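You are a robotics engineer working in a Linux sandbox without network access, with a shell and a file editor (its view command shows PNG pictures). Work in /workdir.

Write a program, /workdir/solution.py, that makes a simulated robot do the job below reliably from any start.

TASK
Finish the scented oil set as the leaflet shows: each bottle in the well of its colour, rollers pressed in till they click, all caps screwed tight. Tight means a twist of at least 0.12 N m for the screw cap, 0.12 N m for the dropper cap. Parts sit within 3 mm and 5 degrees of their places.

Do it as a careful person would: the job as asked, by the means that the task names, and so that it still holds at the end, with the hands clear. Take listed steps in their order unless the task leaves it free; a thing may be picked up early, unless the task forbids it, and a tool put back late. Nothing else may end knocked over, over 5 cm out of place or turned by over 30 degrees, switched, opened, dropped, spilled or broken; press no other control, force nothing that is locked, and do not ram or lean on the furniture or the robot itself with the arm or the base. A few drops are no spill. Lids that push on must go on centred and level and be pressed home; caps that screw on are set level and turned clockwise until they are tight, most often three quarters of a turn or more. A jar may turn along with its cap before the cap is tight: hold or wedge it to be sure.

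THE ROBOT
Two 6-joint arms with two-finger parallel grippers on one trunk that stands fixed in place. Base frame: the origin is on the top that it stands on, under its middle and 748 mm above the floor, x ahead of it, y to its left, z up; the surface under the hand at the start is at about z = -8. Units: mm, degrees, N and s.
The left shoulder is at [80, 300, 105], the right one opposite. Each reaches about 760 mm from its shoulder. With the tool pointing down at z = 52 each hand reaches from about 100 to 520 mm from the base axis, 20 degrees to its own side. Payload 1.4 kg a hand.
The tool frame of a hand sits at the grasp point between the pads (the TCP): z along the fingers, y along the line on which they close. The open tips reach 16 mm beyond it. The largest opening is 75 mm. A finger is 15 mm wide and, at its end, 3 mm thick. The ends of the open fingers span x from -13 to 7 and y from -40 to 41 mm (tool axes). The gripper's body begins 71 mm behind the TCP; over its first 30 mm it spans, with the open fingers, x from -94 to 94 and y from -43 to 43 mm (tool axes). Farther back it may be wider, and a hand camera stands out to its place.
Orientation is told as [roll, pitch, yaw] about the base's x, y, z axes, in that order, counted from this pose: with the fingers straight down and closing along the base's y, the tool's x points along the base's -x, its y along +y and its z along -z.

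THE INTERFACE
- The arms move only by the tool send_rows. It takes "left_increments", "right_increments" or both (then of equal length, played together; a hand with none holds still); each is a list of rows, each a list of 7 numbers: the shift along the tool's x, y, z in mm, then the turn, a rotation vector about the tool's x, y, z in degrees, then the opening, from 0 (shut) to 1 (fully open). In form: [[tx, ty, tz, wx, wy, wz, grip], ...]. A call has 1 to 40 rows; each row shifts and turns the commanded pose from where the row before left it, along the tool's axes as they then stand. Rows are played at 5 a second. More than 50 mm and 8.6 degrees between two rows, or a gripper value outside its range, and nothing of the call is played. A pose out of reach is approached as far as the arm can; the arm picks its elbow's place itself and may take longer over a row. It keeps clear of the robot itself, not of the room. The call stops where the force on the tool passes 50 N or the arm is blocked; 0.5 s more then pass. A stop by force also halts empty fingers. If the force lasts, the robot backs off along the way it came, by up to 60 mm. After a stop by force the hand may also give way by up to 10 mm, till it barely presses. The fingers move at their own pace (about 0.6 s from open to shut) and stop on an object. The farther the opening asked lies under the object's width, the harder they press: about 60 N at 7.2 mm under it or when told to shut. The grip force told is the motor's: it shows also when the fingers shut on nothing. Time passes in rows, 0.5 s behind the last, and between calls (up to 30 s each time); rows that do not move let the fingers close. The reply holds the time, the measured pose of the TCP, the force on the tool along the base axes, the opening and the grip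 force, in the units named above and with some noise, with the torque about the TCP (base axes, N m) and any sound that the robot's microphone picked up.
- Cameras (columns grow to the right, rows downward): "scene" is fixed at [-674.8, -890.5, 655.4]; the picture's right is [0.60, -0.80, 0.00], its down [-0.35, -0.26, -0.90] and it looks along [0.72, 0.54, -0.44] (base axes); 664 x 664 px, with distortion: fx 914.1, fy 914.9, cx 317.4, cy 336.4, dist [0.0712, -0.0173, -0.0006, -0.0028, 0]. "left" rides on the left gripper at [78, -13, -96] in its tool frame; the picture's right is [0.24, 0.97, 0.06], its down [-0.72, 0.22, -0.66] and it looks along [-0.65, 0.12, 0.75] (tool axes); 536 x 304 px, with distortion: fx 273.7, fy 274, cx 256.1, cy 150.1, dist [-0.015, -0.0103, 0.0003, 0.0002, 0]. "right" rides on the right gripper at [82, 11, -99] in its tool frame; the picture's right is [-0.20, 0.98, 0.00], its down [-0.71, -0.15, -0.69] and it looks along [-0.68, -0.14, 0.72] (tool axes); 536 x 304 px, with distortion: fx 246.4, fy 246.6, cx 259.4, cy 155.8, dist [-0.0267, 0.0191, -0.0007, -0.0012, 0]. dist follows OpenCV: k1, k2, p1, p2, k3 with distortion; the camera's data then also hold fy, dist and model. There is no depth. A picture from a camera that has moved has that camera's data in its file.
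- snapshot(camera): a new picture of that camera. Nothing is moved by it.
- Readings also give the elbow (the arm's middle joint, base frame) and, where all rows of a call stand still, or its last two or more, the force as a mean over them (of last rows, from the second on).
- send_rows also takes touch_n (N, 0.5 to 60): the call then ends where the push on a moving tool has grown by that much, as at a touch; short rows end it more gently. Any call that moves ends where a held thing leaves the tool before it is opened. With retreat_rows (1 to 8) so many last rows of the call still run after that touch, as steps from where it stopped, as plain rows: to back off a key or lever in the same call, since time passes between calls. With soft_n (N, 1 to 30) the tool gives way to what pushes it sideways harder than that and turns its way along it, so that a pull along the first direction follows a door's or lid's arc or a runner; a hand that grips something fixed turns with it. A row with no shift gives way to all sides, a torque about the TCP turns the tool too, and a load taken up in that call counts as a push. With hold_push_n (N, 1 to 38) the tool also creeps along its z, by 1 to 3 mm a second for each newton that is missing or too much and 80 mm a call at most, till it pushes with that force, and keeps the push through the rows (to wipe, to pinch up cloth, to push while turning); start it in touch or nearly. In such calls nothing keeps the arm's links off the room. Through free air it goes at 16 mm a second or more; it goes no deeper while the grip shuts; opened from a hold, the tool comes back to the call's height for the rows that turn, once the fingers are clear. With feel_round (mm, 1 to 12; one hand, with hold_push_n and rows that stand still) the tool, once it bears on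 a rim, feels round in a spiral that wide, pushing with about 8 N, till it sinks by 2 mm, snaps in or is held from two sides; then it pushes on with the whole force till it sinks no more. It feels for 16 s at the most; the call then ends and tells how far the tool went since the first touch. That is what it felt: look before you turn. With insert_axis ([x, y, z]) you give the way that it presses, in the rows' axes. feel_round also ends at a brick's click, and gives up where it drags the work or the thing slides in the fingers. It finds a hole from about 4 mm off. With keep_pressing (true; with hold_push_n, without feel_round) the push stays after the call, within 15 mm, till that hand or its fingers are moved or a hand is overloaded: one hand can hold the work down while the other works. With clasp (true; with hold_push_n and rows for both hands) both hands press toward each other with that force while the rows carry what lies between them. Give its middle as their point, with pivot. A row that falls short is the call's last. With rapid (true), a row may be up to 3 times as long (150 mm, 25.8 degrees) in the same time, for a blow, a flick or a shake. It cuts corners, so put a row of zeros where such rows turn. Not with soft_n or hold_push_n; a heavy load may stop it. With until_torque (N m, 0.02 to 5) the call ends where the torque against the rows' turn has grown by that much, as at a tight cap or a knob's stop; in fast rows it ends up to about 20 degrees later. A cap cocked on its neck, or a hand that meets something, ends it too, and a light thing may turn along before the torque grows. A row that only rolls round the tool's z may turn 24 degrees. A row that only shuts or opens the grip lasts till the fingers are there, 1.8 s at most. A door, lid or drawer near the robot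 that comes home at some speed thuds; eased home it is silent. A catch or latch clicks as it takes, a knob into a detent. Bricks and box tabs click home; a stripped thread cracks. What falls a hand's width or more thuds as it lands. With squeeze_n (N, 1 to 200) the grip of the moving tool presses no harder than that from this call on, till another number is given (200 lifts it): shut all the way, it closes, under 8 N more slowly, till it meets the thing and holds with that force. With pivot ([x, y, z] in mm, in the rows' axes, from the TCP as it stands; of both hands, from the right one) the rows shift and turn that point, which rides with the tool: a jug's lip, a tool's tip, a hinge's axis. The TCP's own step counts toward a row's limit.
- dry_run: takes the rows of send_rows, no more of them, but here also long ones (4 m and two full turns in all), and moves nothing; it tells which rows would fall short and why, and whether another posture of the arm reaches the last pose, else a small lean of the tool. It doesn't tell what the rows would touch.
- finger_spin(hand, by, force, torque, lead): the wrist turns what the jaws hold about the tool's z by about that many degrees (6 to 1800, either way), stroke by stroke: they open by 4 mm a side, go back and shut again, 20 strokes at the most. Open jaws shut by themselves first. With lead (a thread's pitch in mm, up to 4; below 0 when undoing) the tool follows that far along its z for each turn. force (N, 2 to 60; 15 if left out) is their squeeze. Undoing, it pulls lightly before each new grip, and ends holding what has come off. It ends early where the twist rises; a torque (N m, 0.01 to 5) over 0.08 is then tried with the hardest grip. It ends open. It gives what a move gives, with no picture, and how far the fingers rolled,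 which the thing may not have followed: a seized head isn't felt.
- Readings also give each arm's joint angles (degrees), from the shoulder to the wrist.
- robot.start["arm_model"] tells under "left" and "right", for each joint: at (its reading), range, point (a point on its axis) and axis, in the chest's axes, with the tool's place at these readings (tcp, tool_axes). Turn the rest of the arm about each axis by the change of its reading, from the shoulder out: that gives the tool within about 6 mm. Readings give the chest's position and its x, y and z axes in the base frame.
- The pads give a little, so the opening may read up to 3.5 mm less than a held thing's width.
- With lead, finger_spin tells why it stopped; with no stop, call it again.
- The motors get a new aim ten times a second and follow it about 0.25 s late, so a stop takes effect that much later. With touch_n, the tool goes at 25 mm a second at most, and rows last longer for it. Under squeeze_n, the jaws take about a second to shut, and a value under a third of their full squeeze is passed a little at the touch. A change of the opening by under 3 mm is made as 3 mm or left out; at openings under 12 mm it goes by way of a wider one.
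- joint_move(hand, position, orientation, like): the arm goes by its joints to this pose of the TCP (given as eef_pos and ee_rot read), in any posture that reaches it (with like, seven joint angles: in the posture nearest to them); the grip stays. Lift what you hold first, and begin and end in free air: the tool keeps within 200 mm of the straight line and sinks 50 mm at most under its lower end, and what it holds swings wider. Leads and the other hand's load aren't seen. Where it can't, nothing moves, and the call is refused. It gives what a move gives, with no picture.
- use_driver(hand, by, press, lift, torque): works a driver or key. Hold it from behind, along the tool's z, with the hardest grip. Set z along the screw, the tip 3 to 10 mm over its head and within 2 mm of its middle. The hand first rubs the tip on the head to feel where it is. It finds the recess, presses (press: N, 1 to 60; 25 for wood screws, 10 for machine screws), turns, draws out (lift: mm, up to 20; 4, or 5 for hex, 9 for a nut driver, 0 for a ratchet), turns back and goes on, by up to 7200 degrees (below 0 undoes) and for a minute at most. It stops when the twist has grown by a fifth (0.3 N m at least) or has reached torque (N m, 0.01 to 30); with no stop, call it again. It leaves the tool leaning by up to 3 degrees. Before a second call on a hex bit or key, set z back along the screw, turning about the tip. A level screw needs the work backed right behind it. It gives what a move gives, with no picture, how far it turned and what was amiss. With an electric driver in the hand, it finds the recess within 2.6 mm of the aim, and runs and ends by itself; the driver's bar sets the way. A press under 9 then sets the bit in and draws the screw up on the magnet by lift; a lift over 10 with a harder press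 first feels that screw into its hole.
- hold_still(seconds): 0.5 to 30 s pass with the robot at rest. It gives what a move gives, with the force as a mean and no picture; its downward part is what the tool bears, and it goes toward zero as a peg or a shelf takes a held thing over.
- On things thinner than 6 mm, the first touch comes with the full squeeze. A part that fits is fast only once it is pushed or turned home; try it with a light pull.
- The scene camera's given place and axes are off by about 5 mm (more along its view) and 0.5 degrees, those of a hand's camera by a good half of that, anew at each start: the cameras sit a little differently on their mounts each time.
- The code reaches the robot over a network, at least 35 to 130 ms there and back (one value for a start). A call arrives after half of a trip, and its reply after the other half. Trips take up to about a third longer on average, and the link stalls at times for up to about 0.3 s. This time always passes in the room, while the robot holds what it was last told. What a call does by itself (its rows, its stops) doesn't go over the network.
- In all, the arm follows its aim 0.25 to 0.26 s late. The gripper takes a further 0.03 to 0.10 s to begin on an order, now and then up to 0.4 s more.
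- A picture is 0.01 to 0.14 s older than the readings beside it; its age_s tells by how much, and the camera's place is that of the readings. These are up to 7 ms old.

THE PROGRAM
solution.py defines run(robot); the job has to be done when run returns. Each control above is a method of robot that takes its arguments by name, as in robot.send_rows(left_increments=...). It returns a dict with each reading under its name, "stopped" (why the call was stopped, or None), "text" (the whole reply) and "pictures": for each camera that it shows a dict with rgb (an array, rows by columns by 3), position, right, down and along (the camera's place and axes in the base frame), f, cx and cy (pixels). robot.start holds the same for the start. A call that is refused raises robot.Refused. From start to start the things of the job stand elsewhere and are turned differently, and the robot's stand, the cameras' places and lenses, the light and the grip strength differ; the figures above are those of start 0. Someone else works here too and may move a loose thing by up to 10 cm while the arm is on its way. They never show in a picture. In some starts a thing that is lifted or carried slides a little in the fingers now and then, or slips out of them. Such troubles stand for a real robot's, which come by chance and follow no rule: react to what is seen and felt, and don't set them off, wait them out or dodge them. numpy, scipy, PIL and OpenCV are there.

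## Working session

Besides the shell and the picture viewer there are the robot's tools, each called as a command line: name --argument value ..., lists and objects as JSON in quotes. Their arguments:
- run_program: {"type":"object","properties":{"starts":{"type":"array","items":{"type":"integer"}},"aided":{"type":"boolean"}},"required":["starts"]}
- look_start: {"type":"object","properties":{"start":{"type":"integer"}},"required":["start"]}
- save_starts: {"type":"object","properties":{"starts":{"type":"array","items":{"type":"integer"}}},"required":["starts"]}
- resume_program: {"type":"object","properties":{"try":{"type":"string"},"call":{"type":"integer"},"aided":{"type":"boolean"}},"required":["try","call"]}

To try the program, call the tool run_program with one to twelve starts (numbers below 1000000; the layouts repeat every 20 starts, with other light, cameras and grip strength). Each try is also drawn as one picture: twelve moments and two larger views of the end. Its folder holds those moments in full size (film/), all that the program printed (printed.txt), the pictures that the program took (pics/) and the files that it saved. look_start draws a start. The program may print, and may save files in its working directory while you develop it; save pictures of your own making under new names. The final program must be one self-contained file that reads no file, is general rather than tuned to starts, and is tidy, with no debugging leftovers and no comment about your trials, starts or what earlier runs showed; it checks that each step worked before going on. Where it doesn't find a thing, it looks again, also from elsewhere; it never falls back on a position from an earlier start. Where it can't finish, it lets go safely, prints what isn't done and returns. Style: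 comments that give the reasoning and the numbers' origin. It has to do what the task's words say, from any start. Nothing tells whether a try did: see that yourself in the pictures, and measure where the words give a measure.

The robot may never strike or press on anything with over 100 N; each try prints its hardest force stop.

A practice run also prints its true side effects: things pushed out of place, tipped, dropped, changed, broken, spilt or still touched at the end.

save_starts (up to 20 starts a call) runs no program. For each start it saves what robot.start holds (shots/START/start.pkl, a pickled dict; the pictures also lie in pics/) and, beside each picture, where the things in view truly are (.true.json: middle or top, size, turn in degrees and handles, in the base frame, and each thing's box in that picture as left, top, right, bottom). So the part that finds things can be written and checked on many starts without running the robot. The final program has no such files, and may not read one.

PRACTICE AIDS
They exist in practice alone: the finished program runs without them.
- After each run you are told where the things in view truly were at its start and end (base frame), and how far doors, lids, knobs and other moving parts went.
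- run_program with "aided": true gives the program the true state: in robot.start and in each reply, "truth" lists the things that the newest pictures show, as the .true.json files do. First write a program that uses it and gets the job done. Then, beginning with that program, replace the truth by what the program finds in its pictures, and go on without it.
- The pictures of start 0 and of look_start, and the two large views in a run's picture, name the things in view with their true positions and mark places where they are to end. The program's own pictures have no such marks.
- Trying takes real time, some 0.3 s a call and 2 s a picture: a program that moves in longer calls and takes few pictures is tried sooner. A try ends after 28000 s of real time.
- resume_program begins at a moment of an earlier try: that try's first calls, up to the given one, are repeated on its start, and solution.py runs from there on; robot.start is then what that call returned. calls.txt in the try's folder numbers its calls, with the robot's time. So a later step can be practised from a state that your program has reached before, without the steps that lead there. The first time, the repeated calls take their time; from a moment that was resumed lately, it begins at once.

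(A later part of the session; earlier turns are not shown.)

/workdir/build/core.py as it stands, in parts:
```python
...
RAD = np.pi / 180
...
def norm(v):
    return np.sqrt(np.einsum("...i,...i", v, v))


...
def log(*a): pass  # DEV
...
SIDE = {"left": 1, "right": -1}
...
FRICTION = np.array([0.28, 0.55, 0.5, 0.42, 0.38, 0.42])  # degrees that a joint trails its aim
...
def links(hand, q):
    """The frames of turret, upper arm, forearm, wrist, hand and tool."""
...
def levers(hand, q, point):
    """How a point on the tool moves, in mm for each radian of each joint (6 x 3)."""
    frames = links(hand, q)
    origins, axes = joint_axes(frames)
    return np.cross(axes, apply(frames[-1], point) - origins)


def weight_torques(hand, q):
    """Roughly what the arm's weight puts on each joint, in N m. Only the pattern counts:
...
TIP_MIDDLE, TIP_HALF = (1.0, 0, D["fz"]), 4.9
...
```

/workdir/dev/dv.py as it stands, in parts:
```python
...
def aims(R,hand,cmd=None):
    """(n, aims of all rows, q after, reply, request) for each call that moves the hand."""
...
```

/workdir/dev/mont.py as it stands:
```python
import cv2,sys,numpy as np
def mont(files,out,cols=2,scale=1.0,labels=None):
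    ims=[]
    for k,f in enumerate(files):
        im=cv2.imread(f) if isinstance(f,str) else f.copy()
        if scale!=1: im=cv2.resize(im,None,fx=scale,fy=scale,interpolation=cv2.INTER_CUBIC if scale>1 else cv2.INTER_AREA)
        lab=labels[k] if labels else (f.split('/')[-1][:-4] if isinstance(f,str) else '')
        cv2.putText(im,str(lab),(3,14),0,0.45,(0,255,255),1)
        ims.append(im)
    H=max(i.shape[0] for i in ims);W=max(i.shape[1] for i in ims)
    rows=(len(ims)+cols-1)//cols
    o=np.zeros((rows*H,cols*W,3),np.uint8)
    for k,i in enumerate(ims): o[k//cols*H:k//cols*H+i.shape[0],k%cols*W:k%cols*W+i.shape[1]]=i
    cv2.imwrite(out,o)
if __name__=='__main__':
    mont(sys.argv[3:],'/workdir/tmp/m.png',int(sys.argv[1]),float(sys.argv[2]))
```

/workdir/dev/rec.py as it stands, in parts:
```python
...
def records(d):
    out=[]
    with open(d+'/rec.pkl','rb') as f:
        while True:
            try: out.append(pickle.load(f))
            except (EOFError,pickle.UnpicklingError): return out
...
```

```bash
cd /workdir; cat src/g_survey.py src/h_plan.py src/i_skill.py
```

```text
# ----------------------------------------------------------------------------------------
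# The first look round.
# ----------------------------------------------------------------------------------------
HEADROOM = 75  # mm: while a bottle's place is unknown, the hands keep above its height
SEEN, FOUND = 0.25, 0.3  # scores for a thing where it is expected, and for one that is sought


def sweep(rig, hand, offset=0.0):
    """Pictures straight down from 390 mm, higher than anything on the table. The wrist is
    cocked first to one side and then to the other, which covers all that the arm reaches."""
    postures = [(swing + offset, -20, 108, 76, 45, 100) for swing in range(-85, 46, 26)]
    postures += [(swing + offset, -20, 108, 76, 135, -100) for swing in range(45, -116, -20)]
    views = []
    rig.park(OTHER[hand])
    for q in postures:
        rig.go(hand, mirrored(hand, q))
        views.append(rig.look(hand))
    return views


def fit_rack(world, rack, view):
    """Calibrate by a picture if it shows the rack. Till an arm has seen the rack a few times,
    it may be off by more than half the wells' pitch, so the search widens step by step."""
    world.enter(view)
    doubt, pose, others = world.doubt(view, rack), world.sized(world.pose(rack)), world.bodies([rack])
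    found = match([view], rack.shape, pose[None], others, 9, 1.5, every=3)
    if found.score < 0.58 and doubt > 2.5:
        poses = variants("rack", pose, np.arange(-5, 6), (0.97, 1, 1.03))
        found = match([view], rack.shape, poses, others, 27, 1.5, every=3)
    if found.score < 0.52 and doubt > 10:
        found = find_rack(view) or found
    seen = found.score > 0.5 and found.count > 40 and norm(found.pose[:3, 3] - pose[:3, 3]) < 15 + 5 * doubt
    if seen:
        world.fit(view, {rack: found.pose})
    return seen


def circle_rack(rig, hand, rack, earlier):
    """Pictures of the rack from eight postures as unlike each other as can be, which tells the
    joints' errors apart. The hand stays above the bottles and short of the leaflet."""
    pose = rig.world.pose(rack)
    rig.park(OTHER[hand])
    q = rig.viewpoints(hand, apply(pose, D["rh"] * Z), [260, 300], [0, 20, 40])[0]
    far = rig.arm_balls(hand, q, 0)[2]
    q = q[(apply(inv(pose), far[..., :3])[..., 0] + far[..., 3]).max(1) < 150]
    views = [view for view in earlier if view.hand == hand]
    for _ in range(8 if len(q) else 0):
        unlike = norm((q[:, None] - [view.postures[hand].q for view in views]) * [2, 2, 2, 1, 1, 0.7])
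        if rig.go_to_best(hand, q, unlike.min(1), HEADROOM + 12):
            views.append(rig.look(hand))
            fit_rack(rig.world, rack, views[-1])
    return [view for view in views if view not in earlier]


def calibrate(rig):
    """Find the rack and learn the arms' errors from it. Returns it and the pictures."""
    world, fingers, views, sightings = rig.world, [], [], []
    for hand, arm in rig.arms.items():
        arm.jump(mirrored(hand, [0, -5, 100, 80, 90, 0]))
    for hand, arm in rig.arms.items():
        for opening in (75, 50, 25, 12):
            arm.grip(opening)
            fingers.append(rig.look(hand))
            world.fit_fingers(fingers[-1])
        arm.grip(0)
    for offset in (0, 11):
        views += sweep(rig, "left", offset) + sweep(rig, "right", offset)
        sightings = [(found, view) for view in views if (found := find_rack(view)) and found.score > 0.45]
        if sightings:
            break
    else:
        raise Setback("the rack wasn't found")
    found, view = max(sightings, key=lambda sighting: sighting[0].score)
    rack, vague = world.add("rack"), [30, 30, 0, 0, 0, 5]
    world.put(rack, rigid(found.pose), vague)
    world.enter(view)
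    world.fit(view, {rack: found.pose})
    for view in sorted(views, key=lambda view: norm(view.eye - found.pose[:3, 3])):
        fit_rack(world, rack, view)
    rig.catch_up()
    views = circle_rack(rig, "right", rack, views) + circle_rack(rig, "left", rack, views) + views
    with world.reconsidering():
        world.put(rack, world.pose(rack), vague)
        for view in fingers:
            world.fit_fingers(view)
        for view in views:
            fit_rack(world, rack, view)
    world.pin(rack)
    for view in views:
        world.enter(view)
    rig.catch_up()
    return rack, views


def map_room(world, rack, views):
    """Enter what is only in the way: the leaflet, the end of the free table and the holder."""
    world.fixtures += find_leaflet(views)
    world.table = free_table(table_maps(views, [], ["table"])["table"], world.pose(rack), world.bodies())
    for guess in guesses(world, "holder", views, 3)[:1]:
        log("holder", guess.score)  # DEV
        if guess.score > 0.3:
            world.put(world.add("holder"), rigid(guess.pose), [2, 2, 0, 0, 0, 1.5])


def read_labels(world, rack, views):
    """The middle of each colour's well, in the rack's axes. The wide well is marigold's."""
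    pose, fits = world.sized(world.pose(rack)), collections.Counter()
    places = [k * D["wp"] for k in (1.5, 0.5, -0.5, -1.5)]
    for y in places[:3]:
        spots = apply(pose, np.stack(grid(D["lx"] + np.array([-6, 6]), y + np.arange(-20, 21, 5), [D["rh"]]), 1))
        for view in best_views(views, spots.mean(0), [], 6):
            for colour in COLOURS[:3]:
                fits[colour, y] += pixels_at(view.colour(colour), view.project(spots)[0]).mean()
    order = max(itertools.permutations(COLOURS[:3]), key=lambda order: sum(fits[pair] for pair in zip(order, places)))
    log("labels", [int(v) for v in fits.values()])  # DEV
    return {colour: np.array([D["wx"], y, D["floor"]]) for colour, y in zip((*order, "marigold"), places)}


def track(world, view, thing):
    """Look for a thing near where it is expected, and correct the estimate by it.
    Returns how well it fits (0 to 1), or None if too little of it is in sight."""
    pose = world.sized(world.pose(thing))
    if thing.carrier:
        pads = world.tool(thing.carrier) @ shift(z=10)
        poses = pads @ turn("y", [0, -3, 3, -6, 6]) @ inv(pads) @ pose
    else:
        poses = variants(thing.kind, pose, [0, -3, 3])
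    reach = min(2 + 2.5 * world.doubt(view, thing), 9)
    found = match([view], thing.shape, poses, world.bodies([thing]), reach, 0.5, view.pose[:3, :2].T)
    world.surprise = 0  # DEV
    if found.count >= 15 and found.score > SEEN:
        world.fit(view, {thing: found.pose})
    log("  track", view.hand, thing.kind, np.array([found.score, found.edges, found.colour]), int(found.count), round(world.surprise), as_six(inv(rigid(pose)) @ world.pose(thing)))  # DEV
    return found.score if found.count >= 15 else None


def observe(rig, hand):
    """A new picture, with the arm's calibration brought up to date by the rack and the holder."""
    view = rig.look(hand)
    for thing in rig.world.known():
        if thing.kind in ("rack", "holder"):
            fit_rack(rig.world, thing, view)
    return view


def views_round(rig, point, distances):
    """Pictures of a point from one side after another, for as long as more are asked for."""
    world, sides = rig.world, []
    headroom = HEADROOM * any(thing.kind in COLOURS and thing.anchor is None for thing in world.things)
    for hand in sorted(SIDE, key=lambda hand: abs(norm(shoulder(hand) - point) - 280)):
        rig.park(OTHER[hand])
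        q, eyes = rig.viewpoints(hand, point, distances, [12, 28, 40, 52])
        shown = np.mean([~hidden(spot, eyes, world.bodies(), -1) for spot in point + circle(8, 0, 6)], 0)
        while len(q):
            unlike = np.min([angle_between(eyes - point, side) for side in sides] + [70 + 0 * shown], 0)
            merits = (7 * shown + unlike / 15 - np.abs(angle_between(eyes - point, Z) - 38) / 15
                      - norm(eyes - point) / 40 - norm(q - rig.arms[hand].q) / 200)
            if not rig.go_to_best(hand, q, np.where(unlike > 10, merits, -np.inf), headroom):
                break
            view = observe(rig, hand)
            sides.append(view.eye - point)
            yield view


def confirm(rig, thing, point):
    """Look closely whether such a thing rests at a point, and if so, enter its pose."""
    world, kind, views = rig.world, thing.kind, []
    poses = shift(*point[:2]) @ world.sized(np.eye(4)) @ resting_poses(kind, 10)
    for view, needed in zip(itertools.islice(views_round(rig, point, [165, 195, 235, 290, 360]), 3), (0.8, 0.9, 1)):
        views.append(view)
        found = best_pose(views, kind, poses, world.bodies(), 13, 1.0)
        log("confirm", kind, point, np.array([found.score, found.edges, found.colour]), int(found.count), apply(found.pose, MIDDLE[kind] * Z) - point, round(heading(found.pose[:3, 2])))  # DEV
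        if found.score < needed * FOUND:
            return False
    if views:
        world.put(thing, rigid(found.pose), [2, 2, 0.2, 0, 0, 5])
        for view in views[::-1]:
            world.enter(view)
            track(world, view, thing)
        rig.catch_up()
    return bool(views)


def find(rig, things, views):
    """Find lost things of one kind, from the likely places in some pictures."""
    world, kind, tried = rig.world, things[0].kind, []
    lost = [thing for thing in things if thing.anchor is None]
    for guess in guesses(world, kind, views, 24 if kind == "roller" else 10) if lost else []:
        point = apply(guess.pose, MIDDLE[kind] * Z)
        if lost and guess.score > 0.15 and len(tried) < 7 and all(norm(point - other) > 13 for other in tried):
            tried.append(world.middle(lost.pop()) if confirm(rig, lost[-1], point) else point)
    return not lost


def find_again(rig, thing):
    """Look for a thing that was moved or dropped: where it was, round there, then everywhere."""
    place = rig.world.middle(thing) * [1, 1, 0] + LOOKS[thing.kind][1] * Z
    thing.anchor = thing.carrier = None
    return (find(rig, [thing], list(itertools.islice(views_round(rig, place, [330, 380]), 4)))
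            or find(rig, [thing], sweep(rig, "left", 8) + sweep(rig, "right", 8)))


# ----------------------------------------------------------------------------------------
# Choosing grips. The small parts lie on their sides and have to end upright. The hand
# takes them leaning one way and sets them down leaning the other way.
# ----------------------------------------------------------------------------------------
Grip = collections.namedtuple("Grip", "held width opening liking")  # held: thing in tool axes
Hold = collections.namedtuple("Hold", "merit hand grip spin")  # spin: about the thing's axis
TIP_MIDDLE, TIP_HALF = (1.0, 0, D["fz"]), 4.9
# Where a thing is gripped: height on its axis, how much lower the tips reach when they
# come from above, how far past the axis when they come from the side, and the radius there.
GRIP_PLACES = {"roller": (3.9, 2.7, 5.2, D["h_r"]), "cap": (19, 7, 8, D["c_r"]), "dropper": (9, 4.5, 8.5, D["d_r"]),
               **dict.fromkeys(COLOURS, (46, 8, 8, D["b_half"])), "marigold": (49, 8, 10, D["m_half"])}
RISE = 50  # mm that the hand comes straight down, and goes straight up again
LEANS = [0, 15, 30, 40, 46, 52, 58, 64, 72, 90, 105, 120, 135, 180]  # DEV


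def side_grip(kind, scale, lean, slack):
    """The pads on opposite sides, with the thing's top leaning toward the camera."""
    height, lower, bite, radius = np.multiply(GRIP_PLACES[kind], scale)
    sine, cosine = np.sin(lean * RAD), np.cos(lean * RAD)
    past = (bite - TIP_HALF) * sine + TIP_HALF * (1 - abs(cosine)) * np.sign(sine)
    held = shift(*TIP_MIDDLE) @ turn("y", 180 - lean) @ shift(past, 0, lower * cosine - height)
    return Grip(held, 2 * radius, 2 * radius + slack, slack / 4 - abs(lean) / 40 * (kind in COLOURS))


def all_grips(kind, scale):
    leans = sorted({sign * lean for lean in LEANS for sign in (1, -1)})[1:]
    grips = [side_grip(kind, scale, lean, slack) for lean in leans for slack in (11, 5)]
    if kind in ("roller", "cap"):  # end to end, for one that lies along a wall
        low, high = scale * np.sort(SHAPES[kind].bounds.corners[:, 2])[[0, -1]]
        pads = shift(*TIP_MIDDLE) @ shift(z=-scale * GRIP_PLACES[kind][2])
        grips += [Grip(pads @ turn("x", side) @ shift(z=-(low + high) / 2), high - low, high - low + slack, slack / 4 - 2)
                  for side in (90, -90) for slack in (11, 5)]
    return grips


def holds(rig, thing, pose, grips, rise=RISE):
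    """For each hand and grip, the best way to hold a thing at a pose and to lift it from there.
    The merit counts room for the hand, room for the joints and jaws that close level."""
    world, best = rig.world, {}
    spins = turn("z", np.arange(0, 360, 90 if thing.kind in COLOURS else 10))
    tools = pose @ spins @ inv([grip.held for grip in grips])[:, None]
    tools = shift(z=[0, 10, rise / 2, rise])[:, None, None] @ tools
    skew = np.abs(tools[0, ..., 2, 1])
    for hand in SIDE:
        q = world.joints(hand, tools)
        room = np.minimum(joint_room(q[:2]).min(0), joint_room(q[2:]).min(0) + 8)
        # The other camera tells most if it can look along the line on which the jaws close.
        facing = np.abs(tools[0, ..., :3, 1] @ unit(shoulder(OTHER[hand]) - pose[:3, 3]))
        merits = np.minimum(room, 16) / 8 - 8 * skew + facing * (pose[2, 2] > 0.9) - np.abs(q[0, ..., 4] - 90) / 90
        for index, grip in enumerate(grips):
            balls = carried(tools[0, index], rig.hand_balls(hand, grip.opening))
            usable = np.nonzero((room[index] > 1) & (skew[index] < 0.4) & (tools[0, index, :, 2, 2] < -0.2)
                                & ((balls[..., 2] - balls[..., 3]).min(1) > 0.3))[0]
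            if len(usable):
                gaps = rig.clearance(hand, q[:, index, usable].reshape(-1, 6), grip.opening, [thing], table=-4)
                gaps = gaps.reshape(4, -1).min(0)
                merit = np.where(gaps > 0.8, merits[index, usable] + 2 * np.log(np.clip(gaps, 0.8, 9)), -np.inf)
                if merit.max() > -np.inf:
                    best[hand, index] = Hold(merit.max(), hand, grip, spins[usable[merit.argmax()]])
    return best


def best_carry(first, second):
    """The best grip that serves at two poses: its merit and its two holds, or None."""
    pairs = [(min(a.merit, b.merit) + (a.merit + b.merit) / 4 + a.grip.liking, a, b)
             for key, a in first.items() if (b := second.get(key))]
    return max(pairs, key=lambda pair: pair[0], default=None)


def spare_places(rig, thing, goal):
    """Poses on open table where a thing can be put down for a new grip, the likeliest first:
    near the way to its goal, and with its lower end away from the arm that takes it there."""
    world, random = rig.world, np.random.default_rng(len(rig.world.x))
    places = np.stack(grid(np.arange(120, 481, 30), np.arange(-540, 541, 30), [0]), 1)
    room = np.minimum(room_at(places + 10 * Z, world.bodies([thing]), 90), on_map(world.table, places) - 50)
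    rests = [rigid(rest) for rest in world.sized(np.eye(4)) @ resting_poses(thing.kind, 30)
             if abs(rest[2, 2] / world.scale - (thing.kind in COLOURS)) < 0.1]
    place, rest = grid(np.nonzero(room > (72 if thing.kind == "dropper" else 42))[0], range(len(rests)))
    poses, places = shift(*places[place].T) @ np.array(rests)[rest], places[place]
    first, last = (min(map(shoulder, SIDE), key=lambda foot: norm(foot - pose[:3, 3])) for pose in (world.pose(thing), goal))
    stretch = np.maximum(norm(places - first) - 420, 0) + np.maximum(np.abs(norm(places - last) - 360) - 80, 0)
    merits = (room[place] / 30 + 1.5 * np.sum(poses[:, :3, 2] * unit(last - places), 1) - stretch / 40
              - norm(places - goal[:3, 3]) / 400 + 1.5 * random.random(len(poses)))
    return poses[np.argsort(-merits)[:30]]


def plan_carry(rig, thing, goal, entry):
    """The holds for taking a thing and putting it down, and where it is put: at its goal
    (None), or at a spare place if no grip serves both here and there."""
    grips = all_grips(thing.kind, rig.world.scale)
    here, there = holds(rig, thing, rig.world.pose(thing), grips), holds(rig, thing, goal, grips, entry + 25)
    direct = best_carry(here, there)
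    plans = [(*direct, None)] if direct else []
    for pose in spare_places(rig, thing, goal) if here else []:
        if plans and max(plan[0] for plan in plans) > GOOD_ENOUGH:
            break
        between = holds(rig, thing, pose, grips)
        first, second = best_carry(here, between), best_carry(between, there)
        if first:
            plans.append((min(first[0], second[0] if second else -20) - 2, *first[1:], pose))
    if not plans:
        raise NoWay(f"no grip on the {thing.kind}")
    best = max(plans, key=lambda plan: plan[0])
    log("plan", thing.kind, best[0], best[1].hand, "lean", round(np.arctan2(best[1].grip.held[0, 2], -best[1].grip.held[2, 2]) / RAD), "slack", round(best[1].grip.opening - best[1].grip.width), "w", round(best[1].grip.width), best[1].merit, best[2].merit, len(plans), None if best[3] is None else best[3][:2, 3])  # DEV
    return best[1:]


GOOD_ENOUGH = 7.5


# ----------------------------------------------------------------------------------------
# Taking things and putting them down.
# ----------------------------------------------------------------------------------------
CARRY_SQUEEZE = 25  # N
# Where a thing goes: a pose in its host's axes, and the height over it at which the two meet.
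Seat = collections.namedtuple("Seat", "host offset entry")


class Lost(Setback):
    """A thing isn't where it was: it has been moved, or it has slipped from the fingers."""

    def __init__(self, thing):
        super().__init__(f"the {thing.kind} isn't where it was")
        self.thing = thing


def seat_pose(world, seat):
    return world.pose(seat.host) @ seat.offset


def approach(rig, thing, hold):
    """Bring the open fingers down round a thing, with a look at it at every stage."""
    world, hand = rig.world, hold.hand

    def tool(height):
        return shift(z=height) @ world.pose(thing) @ hold.spin @ inv(hold.grip.held)

    top = apply(world.sized(world.pose(thing)), thing.shape.bounds.corners)[:, 2].max()
    clear = top - apply(tool(0), TIP_MIDDLE)[2] + 9
    rig.park(OTHER[hand])
    rig.go(hand, rig.nearest_posture(hand, tool(clear + 25)))
    rig.arms[hand].grip(hold.grip.opening)
    for height in (clear, 0):
        score = track(world, observe(rig, hand), thing)
        if score is not None and score < SEEN:
            raise Lost(thing)
        if not height:
            rig.settle(hand, tool(clear), (1.5, 1.5, 3, 2, 2, 2), TIP_MIDDLE)
        rig.slide(hand, tool(height + 1.5), 5)
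    track(world, observe(rig, hand), thing)
    rig.settle(hand, tool(0), (0.9, 0.9, 0.8, 1.5, 1.5, 1.5), TIP_MIDDLE)


def pick_up(rig, thing, hold):
    world, hand, arm = rig.world, hold.hand, rig.arms[hold.hand]
    approach(rig, thing, hold)
    arm.grip(0, squeeze_n=CARRY_SQUEEZE)
    log("gripped", arm.width, hold.grip.width, arm.squeeze)  # DEV
    if not -5 < arm.width - hold.grip.width < 1.5:
        raise Lost(thing)
    # The pads centre and square the thing. In their own plane it stays as it was.
    pads = shift(*TIP_MIDDLE)
    off = as_six(inv(world.tool(hand) @ pads) @ world.pose(thing) @ hold.spin @ inv(hold.grip.held) @ pads)
    held = pads @ nudge(off * [1, 0, 1, 0, 1, 0]) @ inv(pads) @ hold.grip.held
    world.put(thing, held, IN_HAND, hand)
    rig.slide(hand, shift(z=RISE + 20) @ world.tool(hand))
    track(world, observe(rig, hand), thing)  # DEV


IN_HAND = [1.2, 0.25, 1.2, 0.7, 3, 0.7]


def watch(rig, hand, point):
    """Bring the other camera to where it sees a point under this hand, best along the line on
    which the jaws close: it then shows just what the hand's own camera can't tell."""
    world, other = rig.world, OTHER[hand]
    q, eyes = rig.viewpoints(other, point, [190, 230, 280, 340, 420, 520], [40, 52, 64, 74])
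    bodies = world.bodies([thing for thing in world.known() if norm((world.middle(thing) - point)[:2]) < 12])
    shown = np.mean([~hidden(spot, eyes, bodies + world.gripper(hand), 0) for spot in point + circle(7, 0, 6)], 0)
    sight = np.abs(unit(eyes - point) @ world.tool(hand)[:3, 1])
    return rig.go_to_best(other, q, 8 * shown + 4 * sight - norm(eyes - point) / 50 - norm(q - rig.arms[other].q) / 200, room=25)


def put_down(rig, thing, hold, seat):
    """Line a held thing up over its seat and lower it till it bears. Returns its height over the seat."""
    world, hand = rig.world, hold.hand
    foot = world.scale * thing.shape.bounds.corners[:, 2].min() * Z

    def tool(height):
        return shift(z=height) @ seat_pose(world, seat) @ hold.spin @ inv(world.own_pose(thing))

    def height():
        return world.pose(thing)[2, 3] - seat_pose(world, seat)[2, 3]

    rig.go(hand, rig.nearest_posture(hand, tool(seat.entry + 25)))
    rig.slide(hand, tool(seat.entry + 9), 5)
    cameras = [hand] + [OTHER[hand]] * watch(rig, hand, apply(world.pose(thing), foot))
    world.put(thing, world.own_pose(thing), IN_HAND, hand)
    for _ in range(4):
        for camera in cameras:
            view = observe(rig, camera)
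            if seat.host.kind != "rack":
                track(world, view, seat.host)
            track(world, view, thing)
        before = rig.arms[hand].q
        rig.settle(hand, tool(seat.entry + 3), (0.45, 0.45, 1.5, 1.5, 1.5, 1.2), apply(world.own_pose(thing), foot))
        if rig.arms[hand].q is before:
            break
    checkpoint(rig, "hover " + thing.kind)  # DEV
    while True:
        before = height()
        rig.slide(hand, tool(before - 5), 1.7)
        log("  lower", height(), apply(inv(seat_pose(world, seat)) @ world.pose(thing), foot)[:2], rig.arms[hand].force, rig.arms[hand].sounds)  # DEV
        if height() > before - 1.5 or height() < -4:
            break
    for camera in cameras:  # DEV
        track(world, observe(rig, camera), thing)  # DEV
    return height()


def let_go(rig, hand):
    world, arm, thing = rig.world, rig.arms[hand], rig.load(hand)
    arm.follow([arm.q])  # no longer pressing, or the hand would sink as it opens
    if thing:
        world.put(thing, world.pose(thing), [1, 1, 1.5, 3, 3, 3])
    arm.grip(arm.width + 9)
    rig.slide(hand, shift(z=RISE) @ world.tool(hand), 6)
```

```bash
cd /workdir; cat dev/go.py dev/dv.py dev/lg dev/ed.py dev/rec.py; cat tmp/s_bottles.py
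```

```text
"""Dev wrapper: recording, log file, checkpoints."""
import sys;sys.path[:0]=['/workdir/build','/workdir/dev']
from dv import *
import core
def begin(robot,ck=None):
    r=robot if isinstance(robot,Replay) else Rec(robot);t0=time.time();live=isinstance(r,Rec)
    f=open('log.txt' if live else '/workdir/tmp/log.txt','w')
    if live: shutil.copy('/workdir/build/core.py','core_used.txt')
    def log(*a): print(r.n,*[round(float(x),2) if isinstance(x,(float,np.floating)) else x for x in a],file=f,flush=True)
    def checkpoint(obj,label=''):
        log('CHECKPOINT',label,'real',round(time.time()-t0),'cpu',round(time.process_time()))
        if live: pickle.dump(obj,open(f'ck{r.n}.pkl','wb'))
    core.log,core.checkpoint=log,checkpoint
    if ck is None: return r
    job=pickle.load(open(ck,'rb'));rig=job.rig if hasattr(job,'rig') else job
    rig.robot=r
    for a in rig.arms.values(): a.robot=r
    if live: open('from.txt','w').write(ck)
    return r,job
_look=Rig.look
def look(s,hand):
    v=_look(s,hand);v.n=s.robot.n;flush(s);s.__dict__['_v']=None;PEND[:]=[v,s.world];return v
PEND=[]
def flush(s=None):
    pass
def save_view(w,v):
    if os.path.exists('rec.pkl'):
        with open('views.pkl','ab') as f: pickle.dump((v.n,{k:x for k,x in v.__dict__.items() if k not in('rgb','edge_maps','tints')},[(t.kind,w.sized(w.pose(t)),t.carrier) for t in w.known()]),f)
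_enter=World.enter
def enter(w,v):
    _enter(w,v)
    if hasattr(v,'n'): save_view(w,v)
def look(s,hand):
    v=_look(s,hand);v.n=s.robot.n;save_view(s.world,v);return v
Rig.look=look;World.enter=enter
import os
os.environ.setdefault('OPENBLAS_NUM_THREADS','1')
import sys;sys.path[:0]=['/workdir/build','/workdir/dev']
import core,pickle,json,time,glob
from core import *
from mont import mont
np.set_printoptions(precision=2,suppress=True,linewidth=200)
class DimWorld(World):
    """World whose state also holds model dimensions."""
    def setup(s,keys,mean,cov):
        s.keys=keys;s.ds=s.reserve(np.array(mean),np.ones(len(keys)));s.cov[np.ix_(s.ds,s.ds)]=cov
        s.alt=alt(tuple(keys));s.d0=np.array([core.D[k] for k in keys],float)
    def edge_rows(s,view,shape,pose,others,change,reach,found_at):
        J,off,clear=super().edge_rows(view,shape,pose,others,change,reach,found_at)
        kind=[k for k,v in SHAPES.items() if v is shape]
        if len(off) and kind:
            shown,moves,_,_=s.last;eye=apply(inv(pose),view.pose[:3,3]);e0=shape.edges(eye)[0];R=(inv(view.pose)@pose)[:3,:3]
            for i,sh in zip(s.ds,s.alt):
                e1=sh[kind[0]].edges(eye)[0]
                if e1.shape==e0.shape: J[:,i]=np.sum(((e1-e0)[shown,:3]/1e-4)@R.T*moves,1)
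            off=off-J[:,s.ds]@(s.x[s.ds]-s.d0)
        return J,off,clear
_alt={}
def alt(keys):
    k=(keys,tuple(core.D.values()))
    if k not in _alt: _alt[k]=[all_shapes({**core.D,n:core.D[n]+1e-4}) for n in keys]
    return _alt[k]
def setD(d):
    core.D.update(d);SHAPES.update(all_shapes(core.D))
def overlay(w,view,bodies=None,s=2,crop=None):
    im=cv2.resize(view.rgb[:,:,::-1],None,fx=s,fy=s,interpolation=cv2.INTER_CUBIC)
    allb=w.bodies()+view.hands
    for b in (bodies or allb):
        e,sh=visible_edges(view,b[0],b[1],[o for o in allb if not(o[0] is b[0] and np.allclose(o[1],b[1]))])
        for u in view.project(apply(b[1],e[sh,:3]))[0]:
            cv2.circle(im,tuple(np.round((u+0.5)*s-0.5).astype(int).tolist()),0,(0,0,255) if s<3 else (0,255,0),1)
    if crop is not None:
        u=(view.project(np.array(crop[0],float))[0]+0.5)*s;im=cv2.getRectSubPix(im,(crop[1],crop[1]),(round(u[0])+.5,round(u[1])+.5))
    return im
def postures(r,cmd=None):
    o={}
    for h in SIDE:
        q=joints_for(h,read_tool(r,h));o[h]=Posture(q,np.zeros(6) if cmd is None else np.sign(joints_for(h,cmd[h])-q),r[h+'_grip_width'])
    return o
from rec import *
import traceback
def replay(d,fn,stop=10**9):
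    """Runs fn(robot) on a record; returns its result (or None) and the locals of all frames at the exception."""
    r=Replay(d,stop)
    try: return fn(r),{},r
    except BaseException as e:
        tb=e.__traceback__;L={}
        while tb: L[tb.tb_frame.f_code.co_name]=tb.tb_frame.f_locals;tb=tb.tb_next
        if not isinstance(e,(End,Setback)): traceback.print_exc(-3)
        print('replay ended at',r.n,repr(e));return None,L,r
def parts(rig,hand,q,width=None,without=(),load=None):
    other=rig.arms[OTHER[hand]];q=np.atleast_2d(q)
    near,fore,far=rig.arm_balls(hand,q,rig.arms[hand].width if width is None else width,load);outer=np.concatenate([fore,far],-2)
    theirs=np.vstack(rig.arm_balls(other.hand,other.q,other.width))
    return dict(bodies=gap_to_bodies(outer,rig.world.bodies([*without,load])),table=(outer[...,2]-outer[...,3]).min(-1),own=gap_between(far,near),other=gap_between(np.concatenate([near,outer],-2),theirs))
KIND={'lavender oil bottle':'lavender','rose oil bottle':'rose','mint oil bottle':'mint','marigold oil bottle':'marigold','screw cap':'cap','roller insert':'roller','dropper cap':'dropper'}
def all_truth(R):
    T={}
    for tr in [R[0].get('truth') or []]+[r[2].get('truth') or [] for r in R[1:] if r[0]=='snapshot']:
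        for t in tr: T[(t['name'],*t['centre'])]=dict(t,kind=KIND.get(t['name'],t['name']))
    return list(T.values())
def load(s): return pickle.load(open(f'/workdir/cache/{s}.pkl','rb'))
def mosaic(w,views,h=0):
    acc=0
    for v in views:
        im,ins=from_above(v,v.image,h);ins&=~hidden(v.eye,MAP.reshape(-1,3)+h*Z,v.hands,4).reshape(ins.shape)
        wt=ins/(norm(MAP-v.pose[:3,3]*[1,1,0])/100+.5)**10;acc=acc+np.dstack([im*wt[...,None],wt])
    return np.clip(190*acc[...,2::-1]/(acc[...,3:]+1e-40),0,255).astype(np.uint8)[::-1,::-1].copy()
def mp(p): return (int(MAP.shape[1]-1-(p[1]-MAP[0,0,1])/CELL+.5),int(MAP.shape[0]-1-(p[0]-MAP[0,0,0])/CELL+.5))
def crop(v,p,half=30,out=240,w=None,bodies=None):
    u=v.project(np.array(p,float))[0];s=out/(2*half*v.focal[0]/apply(inv(v.pose),p)[2])
    M=np.array([[-s,0,out/2+s*u[0]],[0,-s,out/2+s*u[1]]]);im=cv2.warpAffine(v.rgb[:,:,::-1],M,(out,out),flags=cv2.INTER_CUBIC)
    if w is not None:
        allb=w.bodies()+v.hands
        for b in (allb if bodies is None else bodies):
            if len(b[0].creases)+len(b[0].flanks)==0: continue
            e,sh=visible_edges(v,b[0],b[1],[o for o in allb if not(o[0] is b[0] and norm(o[1][:3,3]-b[1][:3,3])<12)])
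            for q in v.project(apply(b[1],e[sh,:3]))[0]: cv2.circle(im,np.round(M@[*q,1]).astype(int).tolist(),0,(0,255,0),1)
    return im
def _shape(k): return SHAPES[k]
def _red(s):
    k=[k for k,v in SHAPES.items() if v is s]
    return (_shape,(k[0],)) if k else (object.__new__,(Shape,),s.__dict__)
Shape.__reduce__=_red
class Run:
    """Views of a run as last entered, by call number."""
    def __init__(s,d):
        s.d=d if '/' in d else '/workdir/runs/'+d;s.R=records(s.d);s.V={}
        with open(s.d+'/views.pkl','rb') as f:
            while True:
                try: n,v,t=pickle.load(f);s.V[n]=(v,t)
                except (EOFError,pickle.UnpicklingError): break
        s.log=[l.rstrip() for l in open(s.d+'/log.txt')]
    def view(s,n):
        v=View.__new__(View);v.__dict__.update(s.V[n][0]);v.rgb=rgb(s,n);v.things=s.V[n][1];return v
    def world(s,n):
        class W:
            def bodies(_): return [(SHAPES[k],p) for k,p,c in s.V[n][1]]
        return W()
    def crop(s,n,p=None,half=40,out=300,over=True):
        v=s.view(n)
        if p is None: p=v.hands[2 if v.hand=='left' else 5][1][:3]@[0,0,25,1]
        if isinstance(p,str): p=v.hands[2 if p=='left' else 5][1][:3]@[0,0,20,1]
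        im=crop(v,p,half,out,s.world(n) if over else None);cv2.putText(im,str(n),(3,14),0,.45,(0,255,255));return im
    def full(s,n,sc=1):
        im=cv2.resize(rgb(s,n)[::-1,::-1,::-1],None,fx=sc,fy=sc,interpolation=cv2.INTER_AREA);cv2.putText(im,str(n),(3,14),0,.45,(0,255,255));return im
    def ck(s,n=None):
        n=n or max(int(os.path.basename(f)[2:-4]) for f in glob.glob(s.d+'/ck*.pkl'));return pickle.load(open(f'{s.d}/ck{n}.pkl','rb'))
def stream(p):
    out=[]
    with open(p,'rb') as f:
        while True:
            try: out.append(pickle.load(f))
            except (EOFError,pickle.UnpicklingError): return out
def aims(R,hand,cmd=None):
    """(n, aims of all rows, q after, reply, request) for each call that moves the hand."""
    out=[]
    for n,r in enumerate(R):
        if not n or isinstance(r[2],str): continue
        if r[0]=='joint_move' and r[1]['hand']==hand: cmd=read_tool({hand+'_eef_pos':r[1]['position'],hand+'_ee_rot':r[1]['orientation']},hand)
        if hand+'_increments' in r[1]:
            A=[]
            for row in r[1][hand+'_increments']: cmd=cmd@nudge(row[:6]);A.append(joints_for(hand,cmd))
            out.append((n,np.array(A),joints_for(hand,read_tool(r[2],hand)),r[2],r[1]))
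    return out
#!/bin/sh
# lg run from to [pattern]
awk -v a=$2 -v b=$3 '$1>=a && $1<=b' /workdir/runs/$1/log.txt | grep -E "${4:-.}" | sed -E 's/ +/ /g; s/\[ /[/g; s/ \]/]/g; s/([^0-9])0\.([0-9])/\1.\2/g; s/track //' | cut -c1-150
def sub(f,a,b,n=1):
    p='/workdir/src/'+f if '/' not in f else f;s=open(p).read()
    assert s.count(a)>=1,('missing',a)
    assert n==0 or s.count(a)==n,('count',s.count(a),a)
    open(p,'w').write(s.replace(a,b))
def between(f,a,b,new):
    p='/workdir/src/'+f if '/' not in f else f;s=open(p).read();i=s.index(a);j=s.index(b,i+len(a)) if b else len(s)
    open(p,'w').write(s[:i]+new+s[j:])
def setdims(d):
    import re
    p='/workdir/src/c_shapes.py';s=open(p).read()
    for k,v in d.items(): s,n=re.subn(r'(?<![\w"])%s=-?[\d.]+(?=[,)])'%k,'%s=%g'%(k,round(float(v),2)),s,count=1);assert n==1,k
    open(p,'w').write(s)
"""Recorder / replayer for development."""
import os
os.environ.setdefault('OPENBLAS_NUM_THREADS','1')
import pickle,time,shutil,cv2,numpy as np
class Rec:
    def __init__(s,robot):
        s.r=robot;s.Refused=robot.Refused;s.start=robot.start;s.f=open('rec.pkl','wb');s.n=0;s.truth=robot.start.get('truth');s.wait=0
        pickle.dump(robot.start,s.f)
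    def __getattr__(s,name):
        if name.startswith('_'): raise AttributeError(name)
        def call(**k):
            t=time.time()
            try: r=getattr(s.r,name)(**k)
            except s.Refused as e:
                s.n+=1;pickle.dump((name,k,str(e)),s.f);s.f.flush();raise
            s.wait+=time.time()-t;s.n+=1;o=dict(r)
            if r.get('pictures'): o['pictures']={c:{a:b for a,b in p.items() if a!='rgb'} for c,p in r['pictures'].items()};s.truth=r.get('truth')
            else: o.pop('truth',None)
            pickle.dump((name,k,o),s.f);s.f.flush();return r
        return call
    def __getstate__(s): return {'n':s.n}
def records(d):
    out=[]
    with open(d+'/rec.pkl','rb') as f:
        while True:
            try: out.append(pickle.load(f))
            except (EOFError,pickle.UnpicklingError): return out
def rgb(r,n):
    if not hasattr(r,'__dict__') or 'files' not in r.__dict__:
        import glob
        F=sorted((int(os.path.basename(f).split('_')[0]),f) for f in glob.glob(r.d+'/pics/*.png'));N=[i for i,x in enumerate(r.R) if i and x[0]=='snapshot']
        F=[f for k,f in F if k>0];r.files=dict(zip(N,F[max(0,len(F)-len(N)):]))
    return cv2.imread(r.files[n])[:,:,::-1].copy()
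class End(BaseException): pass
class Replay:
    class Refused(Exception): pass
    def __init__(s,d,stop=10**9,strict=True):
        s.d=d;s.R=records(d);s.start=s.R[0];s.n=0;s.stop=stop;s.truth=s.start.get('truth');s.strict=strict;s.wait=0
    def __getattr__(s,name):
        if name.startswith('_'): raise AttributeError(name)
        def call(**k):
            if s.n+1>=len(s.R) or s.n>=s.stop: raise End('end')
            s.n+=1;nm,k0,r=s.R[s.n]
            if nm!=name or set(k)!=set(k0) or k.get('camera')!=k0.get('camera'): raise End(f'diverged at {s.n}: {name} vs {nm}')
            if isinstance(r,str): raise s.Refused(r)
            r=dict(r)
            if r.get('pictures'): r['pictures']={c:{**p,'rgb':rgb(s,s.n)} for c,p in r['pictures'].items()};s.truth=r.get('truth')
            return r
        return call
    def __getstate__(s): return {'n':s.n}
import sys;sys.path[:0]=['/workdir/build','/workdir/dev']
from go import *
def run(robot):
    t=time.time();r=begin(robot);rig=Rig(r);w=rig.world
    rig.rack,views=calibrate(rig);map_room(w,rig.rack,views);rig.wells=read_labels(w,rig.rack,views)
    rig.parts={k:[w.add(k) for _ in range(n)] for k,n in (*[(c,1) for c in COLOURS],('cap',3),('dropper',1),('roller',3))}
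    for k,T in rig.parts.items():
        if not find(rig,T,views): print('MISS',k)
    rig.park('left');rig.park('right');core.checkpoint(rig,'survey')
    for c in COLOURS:
        b=rig.parts[c][0];seat=Seat(rig.rack,shift(*w.scale*rig.wells[c]),w.scale*19.5)
        for k in range(3):
          try:
            a,z,spare=plan_carry(rig,b,seat_pose(w,seat),seat.entry)
            pick_up(rig,b,a);h=put_down(rig,b,z,seat if spare is None else Seat(rig.rack,inv(w.pose(rig.rack))@spare,0));print(c,round(h,1),end='; ')
            if h>8: return
            let_go(rig,a.hand);track(w,observe(rig,OTHER[a.hand]),b);rig.park(OTHER[a.hand]);rig.park(a.hand)
            if spare is None: break
          except Lost as e:
            print(e);b.carrier=None;let_go(rig,a.hand);find_again(rig,b);rig.park('left');rig.park('right')
        core.checkpoint(rig,c)
    print(round(time.time()-t),r.n)
```

View /workdir/start0/pics/000_scene.png

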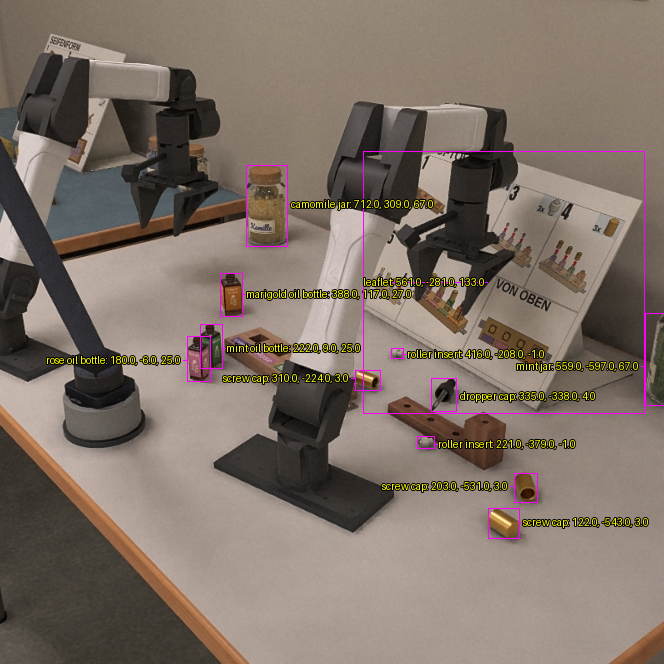

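```bash
cd /workdir; ls runs/015_start10 runs/015_start3; dev/lg 015_start10 180 260; cat solution.py
```

```text
runs/015_start10:
calls.txt
ck185.pkl
ck227.pkl
ck242.pkl
ck275.pkl
ck290.pkl
ck328.pkl
ck342.pkl
ck365.pkl
ck378.pkl
core_used.txt
film
film.png
log.txt
pics
printed.txt
rec.pkl
solution.py
views.pkl

runs/015_start3:
calls.txt
ck188.pkl
ck255.pkl
ck269.pkl
ck336.pkl
ck351.pkl
ck383.pkl
core_used.txt
film
film.png
log.txt
pics
printed.txt
rec.pkl
solution.py
views.pkl
180 confirm roller [226.28 -82.28 6.97] [.5 0. 0.] 0 [.75 .75 -0.] -10
182 confirm roller [226.28 -82.28 6.97] [.4 0. 0.] 0 [0. 2.25 -0.] -20
184 confirm roller [226.28 -82.28 6.97] [.49 0. 0.] 0 [0. 1.5 -0.] -30
184 right roller [.49 .5 .97] 146 1 [0. .08 .08 -5.23 0. 0.]
184 right roller [.28 .29 .92] 135 1 [-.04 .24 -.11 -.3 0. 0.]
184 right roller [.25 .26 .88] 135 0 [0. 0. 0. 0. -0. -0.]
185 CHECKPOINT survey real 238 cpu 46
185 plan lavender 13.6 left lean 0 slack 11 w 23 7.23 7.26 1 None
188 left lavender [.39 .53 .55] 224 4 [.13 -.27 -.03 0. 0. .48]
190 left lavender [.36 .49 .52] 232 1 [-0. -.02 .02 0. 0. .26]
191 settle 1 [-.41 -.57 -.98 .13 -.12 -.23]
193 left lavender [.35 .49 .51] 226 2 [-.01 .03 .02 0. 0. -.24]
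198 settle 5 [.01 .18 .06 -.52 -.75 -.29]
199 gripped 22.3 22.68 20.7
201 left lavender [.42 .53 .62] 188 0 [.03 -0. -.01 -.14 -.36 .05]
205 left lavender [.39 .48 .66] 183 4 [2.02 -.09 .29 -.17 -2.14 -.47]
206 right lavender [.45 .51 .79] 151 12 [-1.2 -.05 -1.3 -.22 2.09 .56]
216 settle 10 [.35 .03 .37 .45 -.68 .66]
217 left lavender [.38 .47 .66] 186 1 [-.16 -.06 -.02 -.04 .1 -.16]
218 right lavender [.44 .5 .75] 152 1 [-.03 -.01 -.18 -.02 .15 .12]
225 settle 7 [.22 .03 .02 .09 -.77 -.03]
226 left lavender [.36 .46 .61] 186 0 [-.07 -.02 -0. -.02 .06 -.07]
227 right lavender [.47 .56 .7] 153 2 [.31 -.07 .23 -.03 -.01 .08]
227 settle 0 [-.01 .12 -.21 .14 -.82 -.04]
227 CHECKPOINT hover lavender real 281 cpu 48
228 lower 18.26 [2.54 .34] [4.2 -.7 1.1] []
229 lower 14.94 [1.23 -.33] [.1 .6 1.8] []
230 lower 11.22 [1.44 -.7] [-.4 -.6 .6] []
231 lower 7.23 [1.62 -.73] [.1 -.4 1.] []
232 lower 2.93 [1.5 -.34] [-.2 -.7 .7] []
233 lower -1.34 [2.02 .38] [.2 .7 1.] []
234 lower -1.45 [1.74 -.74] [0. .5 4.5] []
235 left lavender [.38 .47 .67] 130 0 [-.05 .01 .09 .02 -.03 -.03]
236 right lavender [.37 .46 .65] 108 10 [-.44 .25 .44 -0. .06 -.01]
240 right lavender [.31 .51 .37] 153 1 [-.74 .2 .33 -.76 .56 -.57]
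242 CHECKPOINT lavender real 303 cpu 48
242 plan rose 13.62 left lean 0 slack 11 w 23 7.34 7.23 1 None
245 left rose [.41 .56 .53] 254 0 [-.01 -.03 0. 0. 0. -.14]
247 left rose [.42 .59 .52] 253 0 [-.01 -.02 -.01 0. 0. -.09]
248 settle 1 [-.66 .6 -.35 .02 -.16 .08]
250 left rose [.41 .56 .52] 243 1 [-.03 -.05 0. 0. 0. .01]
253 settle 3 [-.26 -.02 .16 -.06 -1.02 .33]
254 gripped 22.2 22.68 21.3
256 left rose [.45 .54 .71] 182 2 [.68 .3 -.3 .17 -2.26 -.1]
260 left rose [.36 .45 .65] 184 3 [1.08 -.29 .65 -.24 .71 -.41]
import sys;sys.path[:0]=['/workdir/build','/workdir/dev']
from go import *
def run(robot):
    r=begin(robot);rig=Rig(r);a=rig.arms['right'];q0=np.array([0,-5,95,55,85,0.]);a.jump(q0);d=np.array([1,1,-1,1,1,1.])
    for step,n,extra,opt in ((.3,50,0,{}),(-.06,60,0,{}),(-.3,30,3,{}),(.3,30,0,dict(touch_n=20)),(-.3,30,0,dict(soft_n=30)),(.015,40,0,{})):
        a.send([a.aim+2*d*np.sign(step)])
        for k in range(n): a.send([a.aim+step*d]*(1+extra),**opt)
```

```bash
cd /workdir; ls -d runs/016*; cat > tmp/w1.py <<'E'
import sys;sys.path[:0]=['/workdir/build','/workdir/dev']
from dv import *
d=sorted(glob.glob('runs/016*'))[0]
A=aims(records(d),'right')
for i in list(range(62,84))+list(range(185,197)):
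    n,a,q,r,k=A[i];p=A[i-1]
    T,T0=links('right',q)[-1],links('right',p[2])[-1];C=links('right',a[-1])[-1]
    print(i,'S' if 'soft_n' in k else ' ',np.round(100*(q-p[2])).astype(int),np.round(100*(a[-1]-q)).astype(int),(C-T)[:3,3].round(1),round(r['t']-p[3]['t'],2))
E
python3 tmp/w1.py
```

```text
runs/016_start10
62   [-11   0  -4   4  -1  -1] [-34 -71  41 -66 -73 -72] [ 0.4 -0.4  2.4] 0.8
63   [ -6 -10  30 -69 -18 -29] [-34 -68  16  -3 -61 -49] [-1.3 -1.   3. ] 0.7
64   [ 0 -1  3 -2  0  0] [-40 -73  19  -6 -67 -55] [-1.2 -1.3  3.2] 0.8
65   [  2 -10  12   1  10   2] [-48 -69  13 -13 -83 -64] [-0.7 -1.2  3.3] 0.8
66   [0 0 0 0 0 0] [-54 -75  19 -19 -89 -70] [-0.7 -1.5  3.3] 0.7
67   [0 0 0 0 0 0] [-60 -81  25 -25 -95 -76] [-0.7 -1.7  3.4] 0.8
68   [-53 -42  35 -22 -96 -54] [-13 -45  -4 -10  -5 -28] [ 0.  -0.9  2.9] 0.7
69   [-2 -1  4 -3 -1 -2] [-17 -50  -2 -13 -11 -32] [ 0.  -1.   3.1] 0.8
70   [ -2 -17  20  -3  -1  -2] [-21 -39 -16 -15 -16 -36] [ 0.7 -1.   3.2] 0.8
71   [  5 -15   5   1   4   4] [-32 -30 -15 -22 -26 -46] [ 1.1 -1.3  2.6] 0.8
72   [0 0 0 0 0 0] [-38 -36  -9 -28 -32 -52] [ 1.2 -1.5  2.7] 0.7
73   [0 0 0 0 0 0] [-44 -42  -3 -34 -38 -58] [ 1.2 -1.8  2.8] 0.8
74   [-18   0  -9   7  -6 -17] [-32 -48  13 -46 -38 -47] [ 1.  -1.   2.5] 0.8
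75   [0 0 0 0 0 0] [-38 -54  19 -52 -44 -53] [ 1.  -1.3  2.5] 0.7
76   [0 0 0 0 0 0] [-44 -60  25 -58 -50 -59] [ 1.  -1.5  2.6] 0.8
77   [ -8 -40  40 -54  -4 -22] [-43 -27  -9 -10 -52 -43] [ 0.5 -1.4  2. ] 0.7
78   [0 0 0 0 0 0] [-49 -33  -3 -16 -58 -49] [ 0.5 -1.6  2.1] 0.8
79   [-10   3  -1  -3  -3  -9] [-45 -42   3 -19 -61 -46] [ 0.2 -1.3  2.3] 0.8
80   [0 0 0 0 0 0] [-51 -48   9 -25 -67 -52] [ 0.3 -1.6  2.3] 0.7
81   [ -7 -15  15  -3  -6 -16] [-50 -39   1 -28 -66 -42] [ 0.8 -1.3  2.3] 0.8
82   [  4  11 -12  12  -1   4] [-60 -56  19 -46 -71 -53] [ 0.8 -1.9  2.5] 0.8
83   [ -2 -10  12 -11   2  -3] [-64 -52  13 -40 -79 -56] [ 0.8 -1.9  2.5] 0.7
185 S [-21 -21  18 -19 -17 -20] [-92  -4 -39 -36 -69 -80] [ 3.  -3.9  2.9] 1.0
186 S [-37 -22  27 -27 -30 -43] [-85 -12 -36 -40 -69 -67] [ 2.8 -3.3  3.2] 0.8
187 S [-46 -30  16 -30 -48 -43] [-69 -11 -22 -40 -51 -54] [ 2.4 -2.8  2.5] 0.7
188 S [-11 -60  67 -47  -1   5] [-87  19 -59 -23 -80 -89] [ 3.3 -3.3  2.6] 0.8
189 S [-43 -29  33 -39 -63 -48] [-75  18 -62 -14 -47 -71] [ 3.  -3.4  2.7] 0.8
190 S [-24   4  -4   0  -7 -12] [-81 -16 -28 -44 -71 -89] [ 2.6 -3.3  3.2] 0.7
191 S [-32 -31  18 -29 -42 -30] [-79 -15 -16 -45 -59 -90] [ 2.3 -3.6  2.4] 0.8
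192 S [-41 -56  53 -40 -52 -46] [-68  11 -39 -35 -36 -73] [ 3.  -3.4  2.1] 0.8
193 S [-34  -8   1   8 -17 -29] [-64 -11 -10 -73 -49 -74] [ 3.2 -2.8  2.3] 0.7
194 S [-32 -35  45 -51 -43 -30] [-61  -6 -24 -52 -36 -74] [ 2.9 -3.   2.5] 0.8
195 S [-10 -24  19 -22   2 -35] [-82 -12 -13 -60 -67 -69] [ 2.8 -3.3  2.4] 0.8
196 S [-42 -43  40 -48 -59 -38] [-70   1 -23 -42 -39 -61] [ 2.6 -3.4  1.9] 0.7
```

```bash
cd /workdir; cat > tmp/w2.py <<'E'
import sys;sys.path[:0]=['/workdir/build','/workdir/dev']
from dv import *
from scipy.optimize import minimize
S=[]
for d in sorted(glob.glob('runs/015*')):
    R=records(d);L=[l.split() for l in open(d+'/log.txt')]
    bad={int(l[0])+k for l in L if l[1]=='lower' for k in (0,1,2)}
    stop=min([int(l[0]) for l in L if l[1]=='STOP']+[9999])
    for h in SIDE:
        A=aims(R,h);seq=[]
        for p,(n,a,q,r,k) in zip(A,A[1:]):
            if any('out of reach' in x for x in r) or r['stopped']: break
            seq.append((a,p[2],q,levers(h,q,TIP_MIDDLE)*RAD,n in bad,np.abs(weight_torques(h,q)),norm(a[-1]-p[1][-1])>1e-6))
        S.append(seq);print(d,h,len(seq))
def sim(P,show=False):
    F0=P[:6];kl=P[6];r,qs,qb,fs,over=np.exp(P[7:12]);E=[]
    for seq in S:
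        x=np.zeros((6,2));C=np.tile(np.diag([.3**2,fs**2]),(6,1,1));e=[]
        for a,q0,q1,J,bad,tq,new in seq:
            if not new: continue
            F=np.maximum(F0+kl*tq*[0,1,1,0,0,0]+x[:,1],.03);q=q0.copy();w=np.zeros(6)
            for aim in a:
                qn=np.clip(q,aim-x[:,0]-F,aim-x[:,0]+F);w=np.where(np.abs(qn-q)>1e-3,np.sign(qn-q),w);q=qn
            size=np.abs(q1-q0).max()
            if bad: continue
            if size<2.5: e.append((q1-q)@J)
            C[:,0,0]+=qs**2+qb**2*min(size/20,1)
            if len(a)==1: w=np.where(np.abs(q1-q0)>over,np.sign(q1-q0),w)
            H=np.stack([np.ones(6),w],1)*(w!=0)[:,None];z=a[-1]-q1-x[:,0]-w*F
            CH=np.einsum('jab,jb->ja',C,H);K=CH/((CH*H).sum(1)+r*r)[:,None];x+=K*z[:,None];C-=K[:,:,None]*CH[:,None]
        if show and e: print(len(e),np.sqrt(np.mean(np.square(e),0)),x[:,1])
        E+=e
    E=np.array(E);return np.mean(np.sqrt((E**2).sum(1)+.1))
P=np.r_[FRICTION,0,np.log([.1,.05,.2,.05,.12])]
print(sim(P,1))
o=minimize(sim,P,method='Powell',options=dict(maxfev=1200,xtol=.03,ftol=.003));P=o.x
print(sim(P,1),P[:7],np.exp(P[7:]))
Q=P.copy();Q[10]=-9;print('nofs',sim(Q))
E
time python3 tmp/w2.py
```

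```text
runs/015_start0 left 38
runs/015_start0 right 113
runs/015_start10 left 180
runs/015_start10 right 57
runs/015_start3 left 205
runs/015_start3 right 49
34 [0.64 0.54 0.84] [-0.08 -0.05  0.01 -0.07  0.01 -0.08]
65 [0.55 0.55 1.06] [-0.1  -0.03 -0.09 -0.13 -0.07 -0.05]
106 [0.43 0.51 0.7 ] [-0.19 -0.03 -0.01 -0.05 -0.12 -0.1 ]
1.0020475866159115
34 [0.62 0.53 0.65] [ 0.25 -0.72  0.47  0.31  0.34  0.39]
65 [0.48 0.54 0.81] [ 0.24 -0.73  0.44  0.25  0.28  0.43]
106 [0.41 0.45 0.65] [ 0.19 -0.74  0.5   0.32  0.24  0.41]
0.881474750159605 [-0.09  1.45  0.02  0.03  0.02 -0.09 -0.01] [0.11 0.   0.14 0.05 0.14]
nofs 1.5023805578794123
real	0m30.021s
user	0m29.378s
sys	0m0.088s
```

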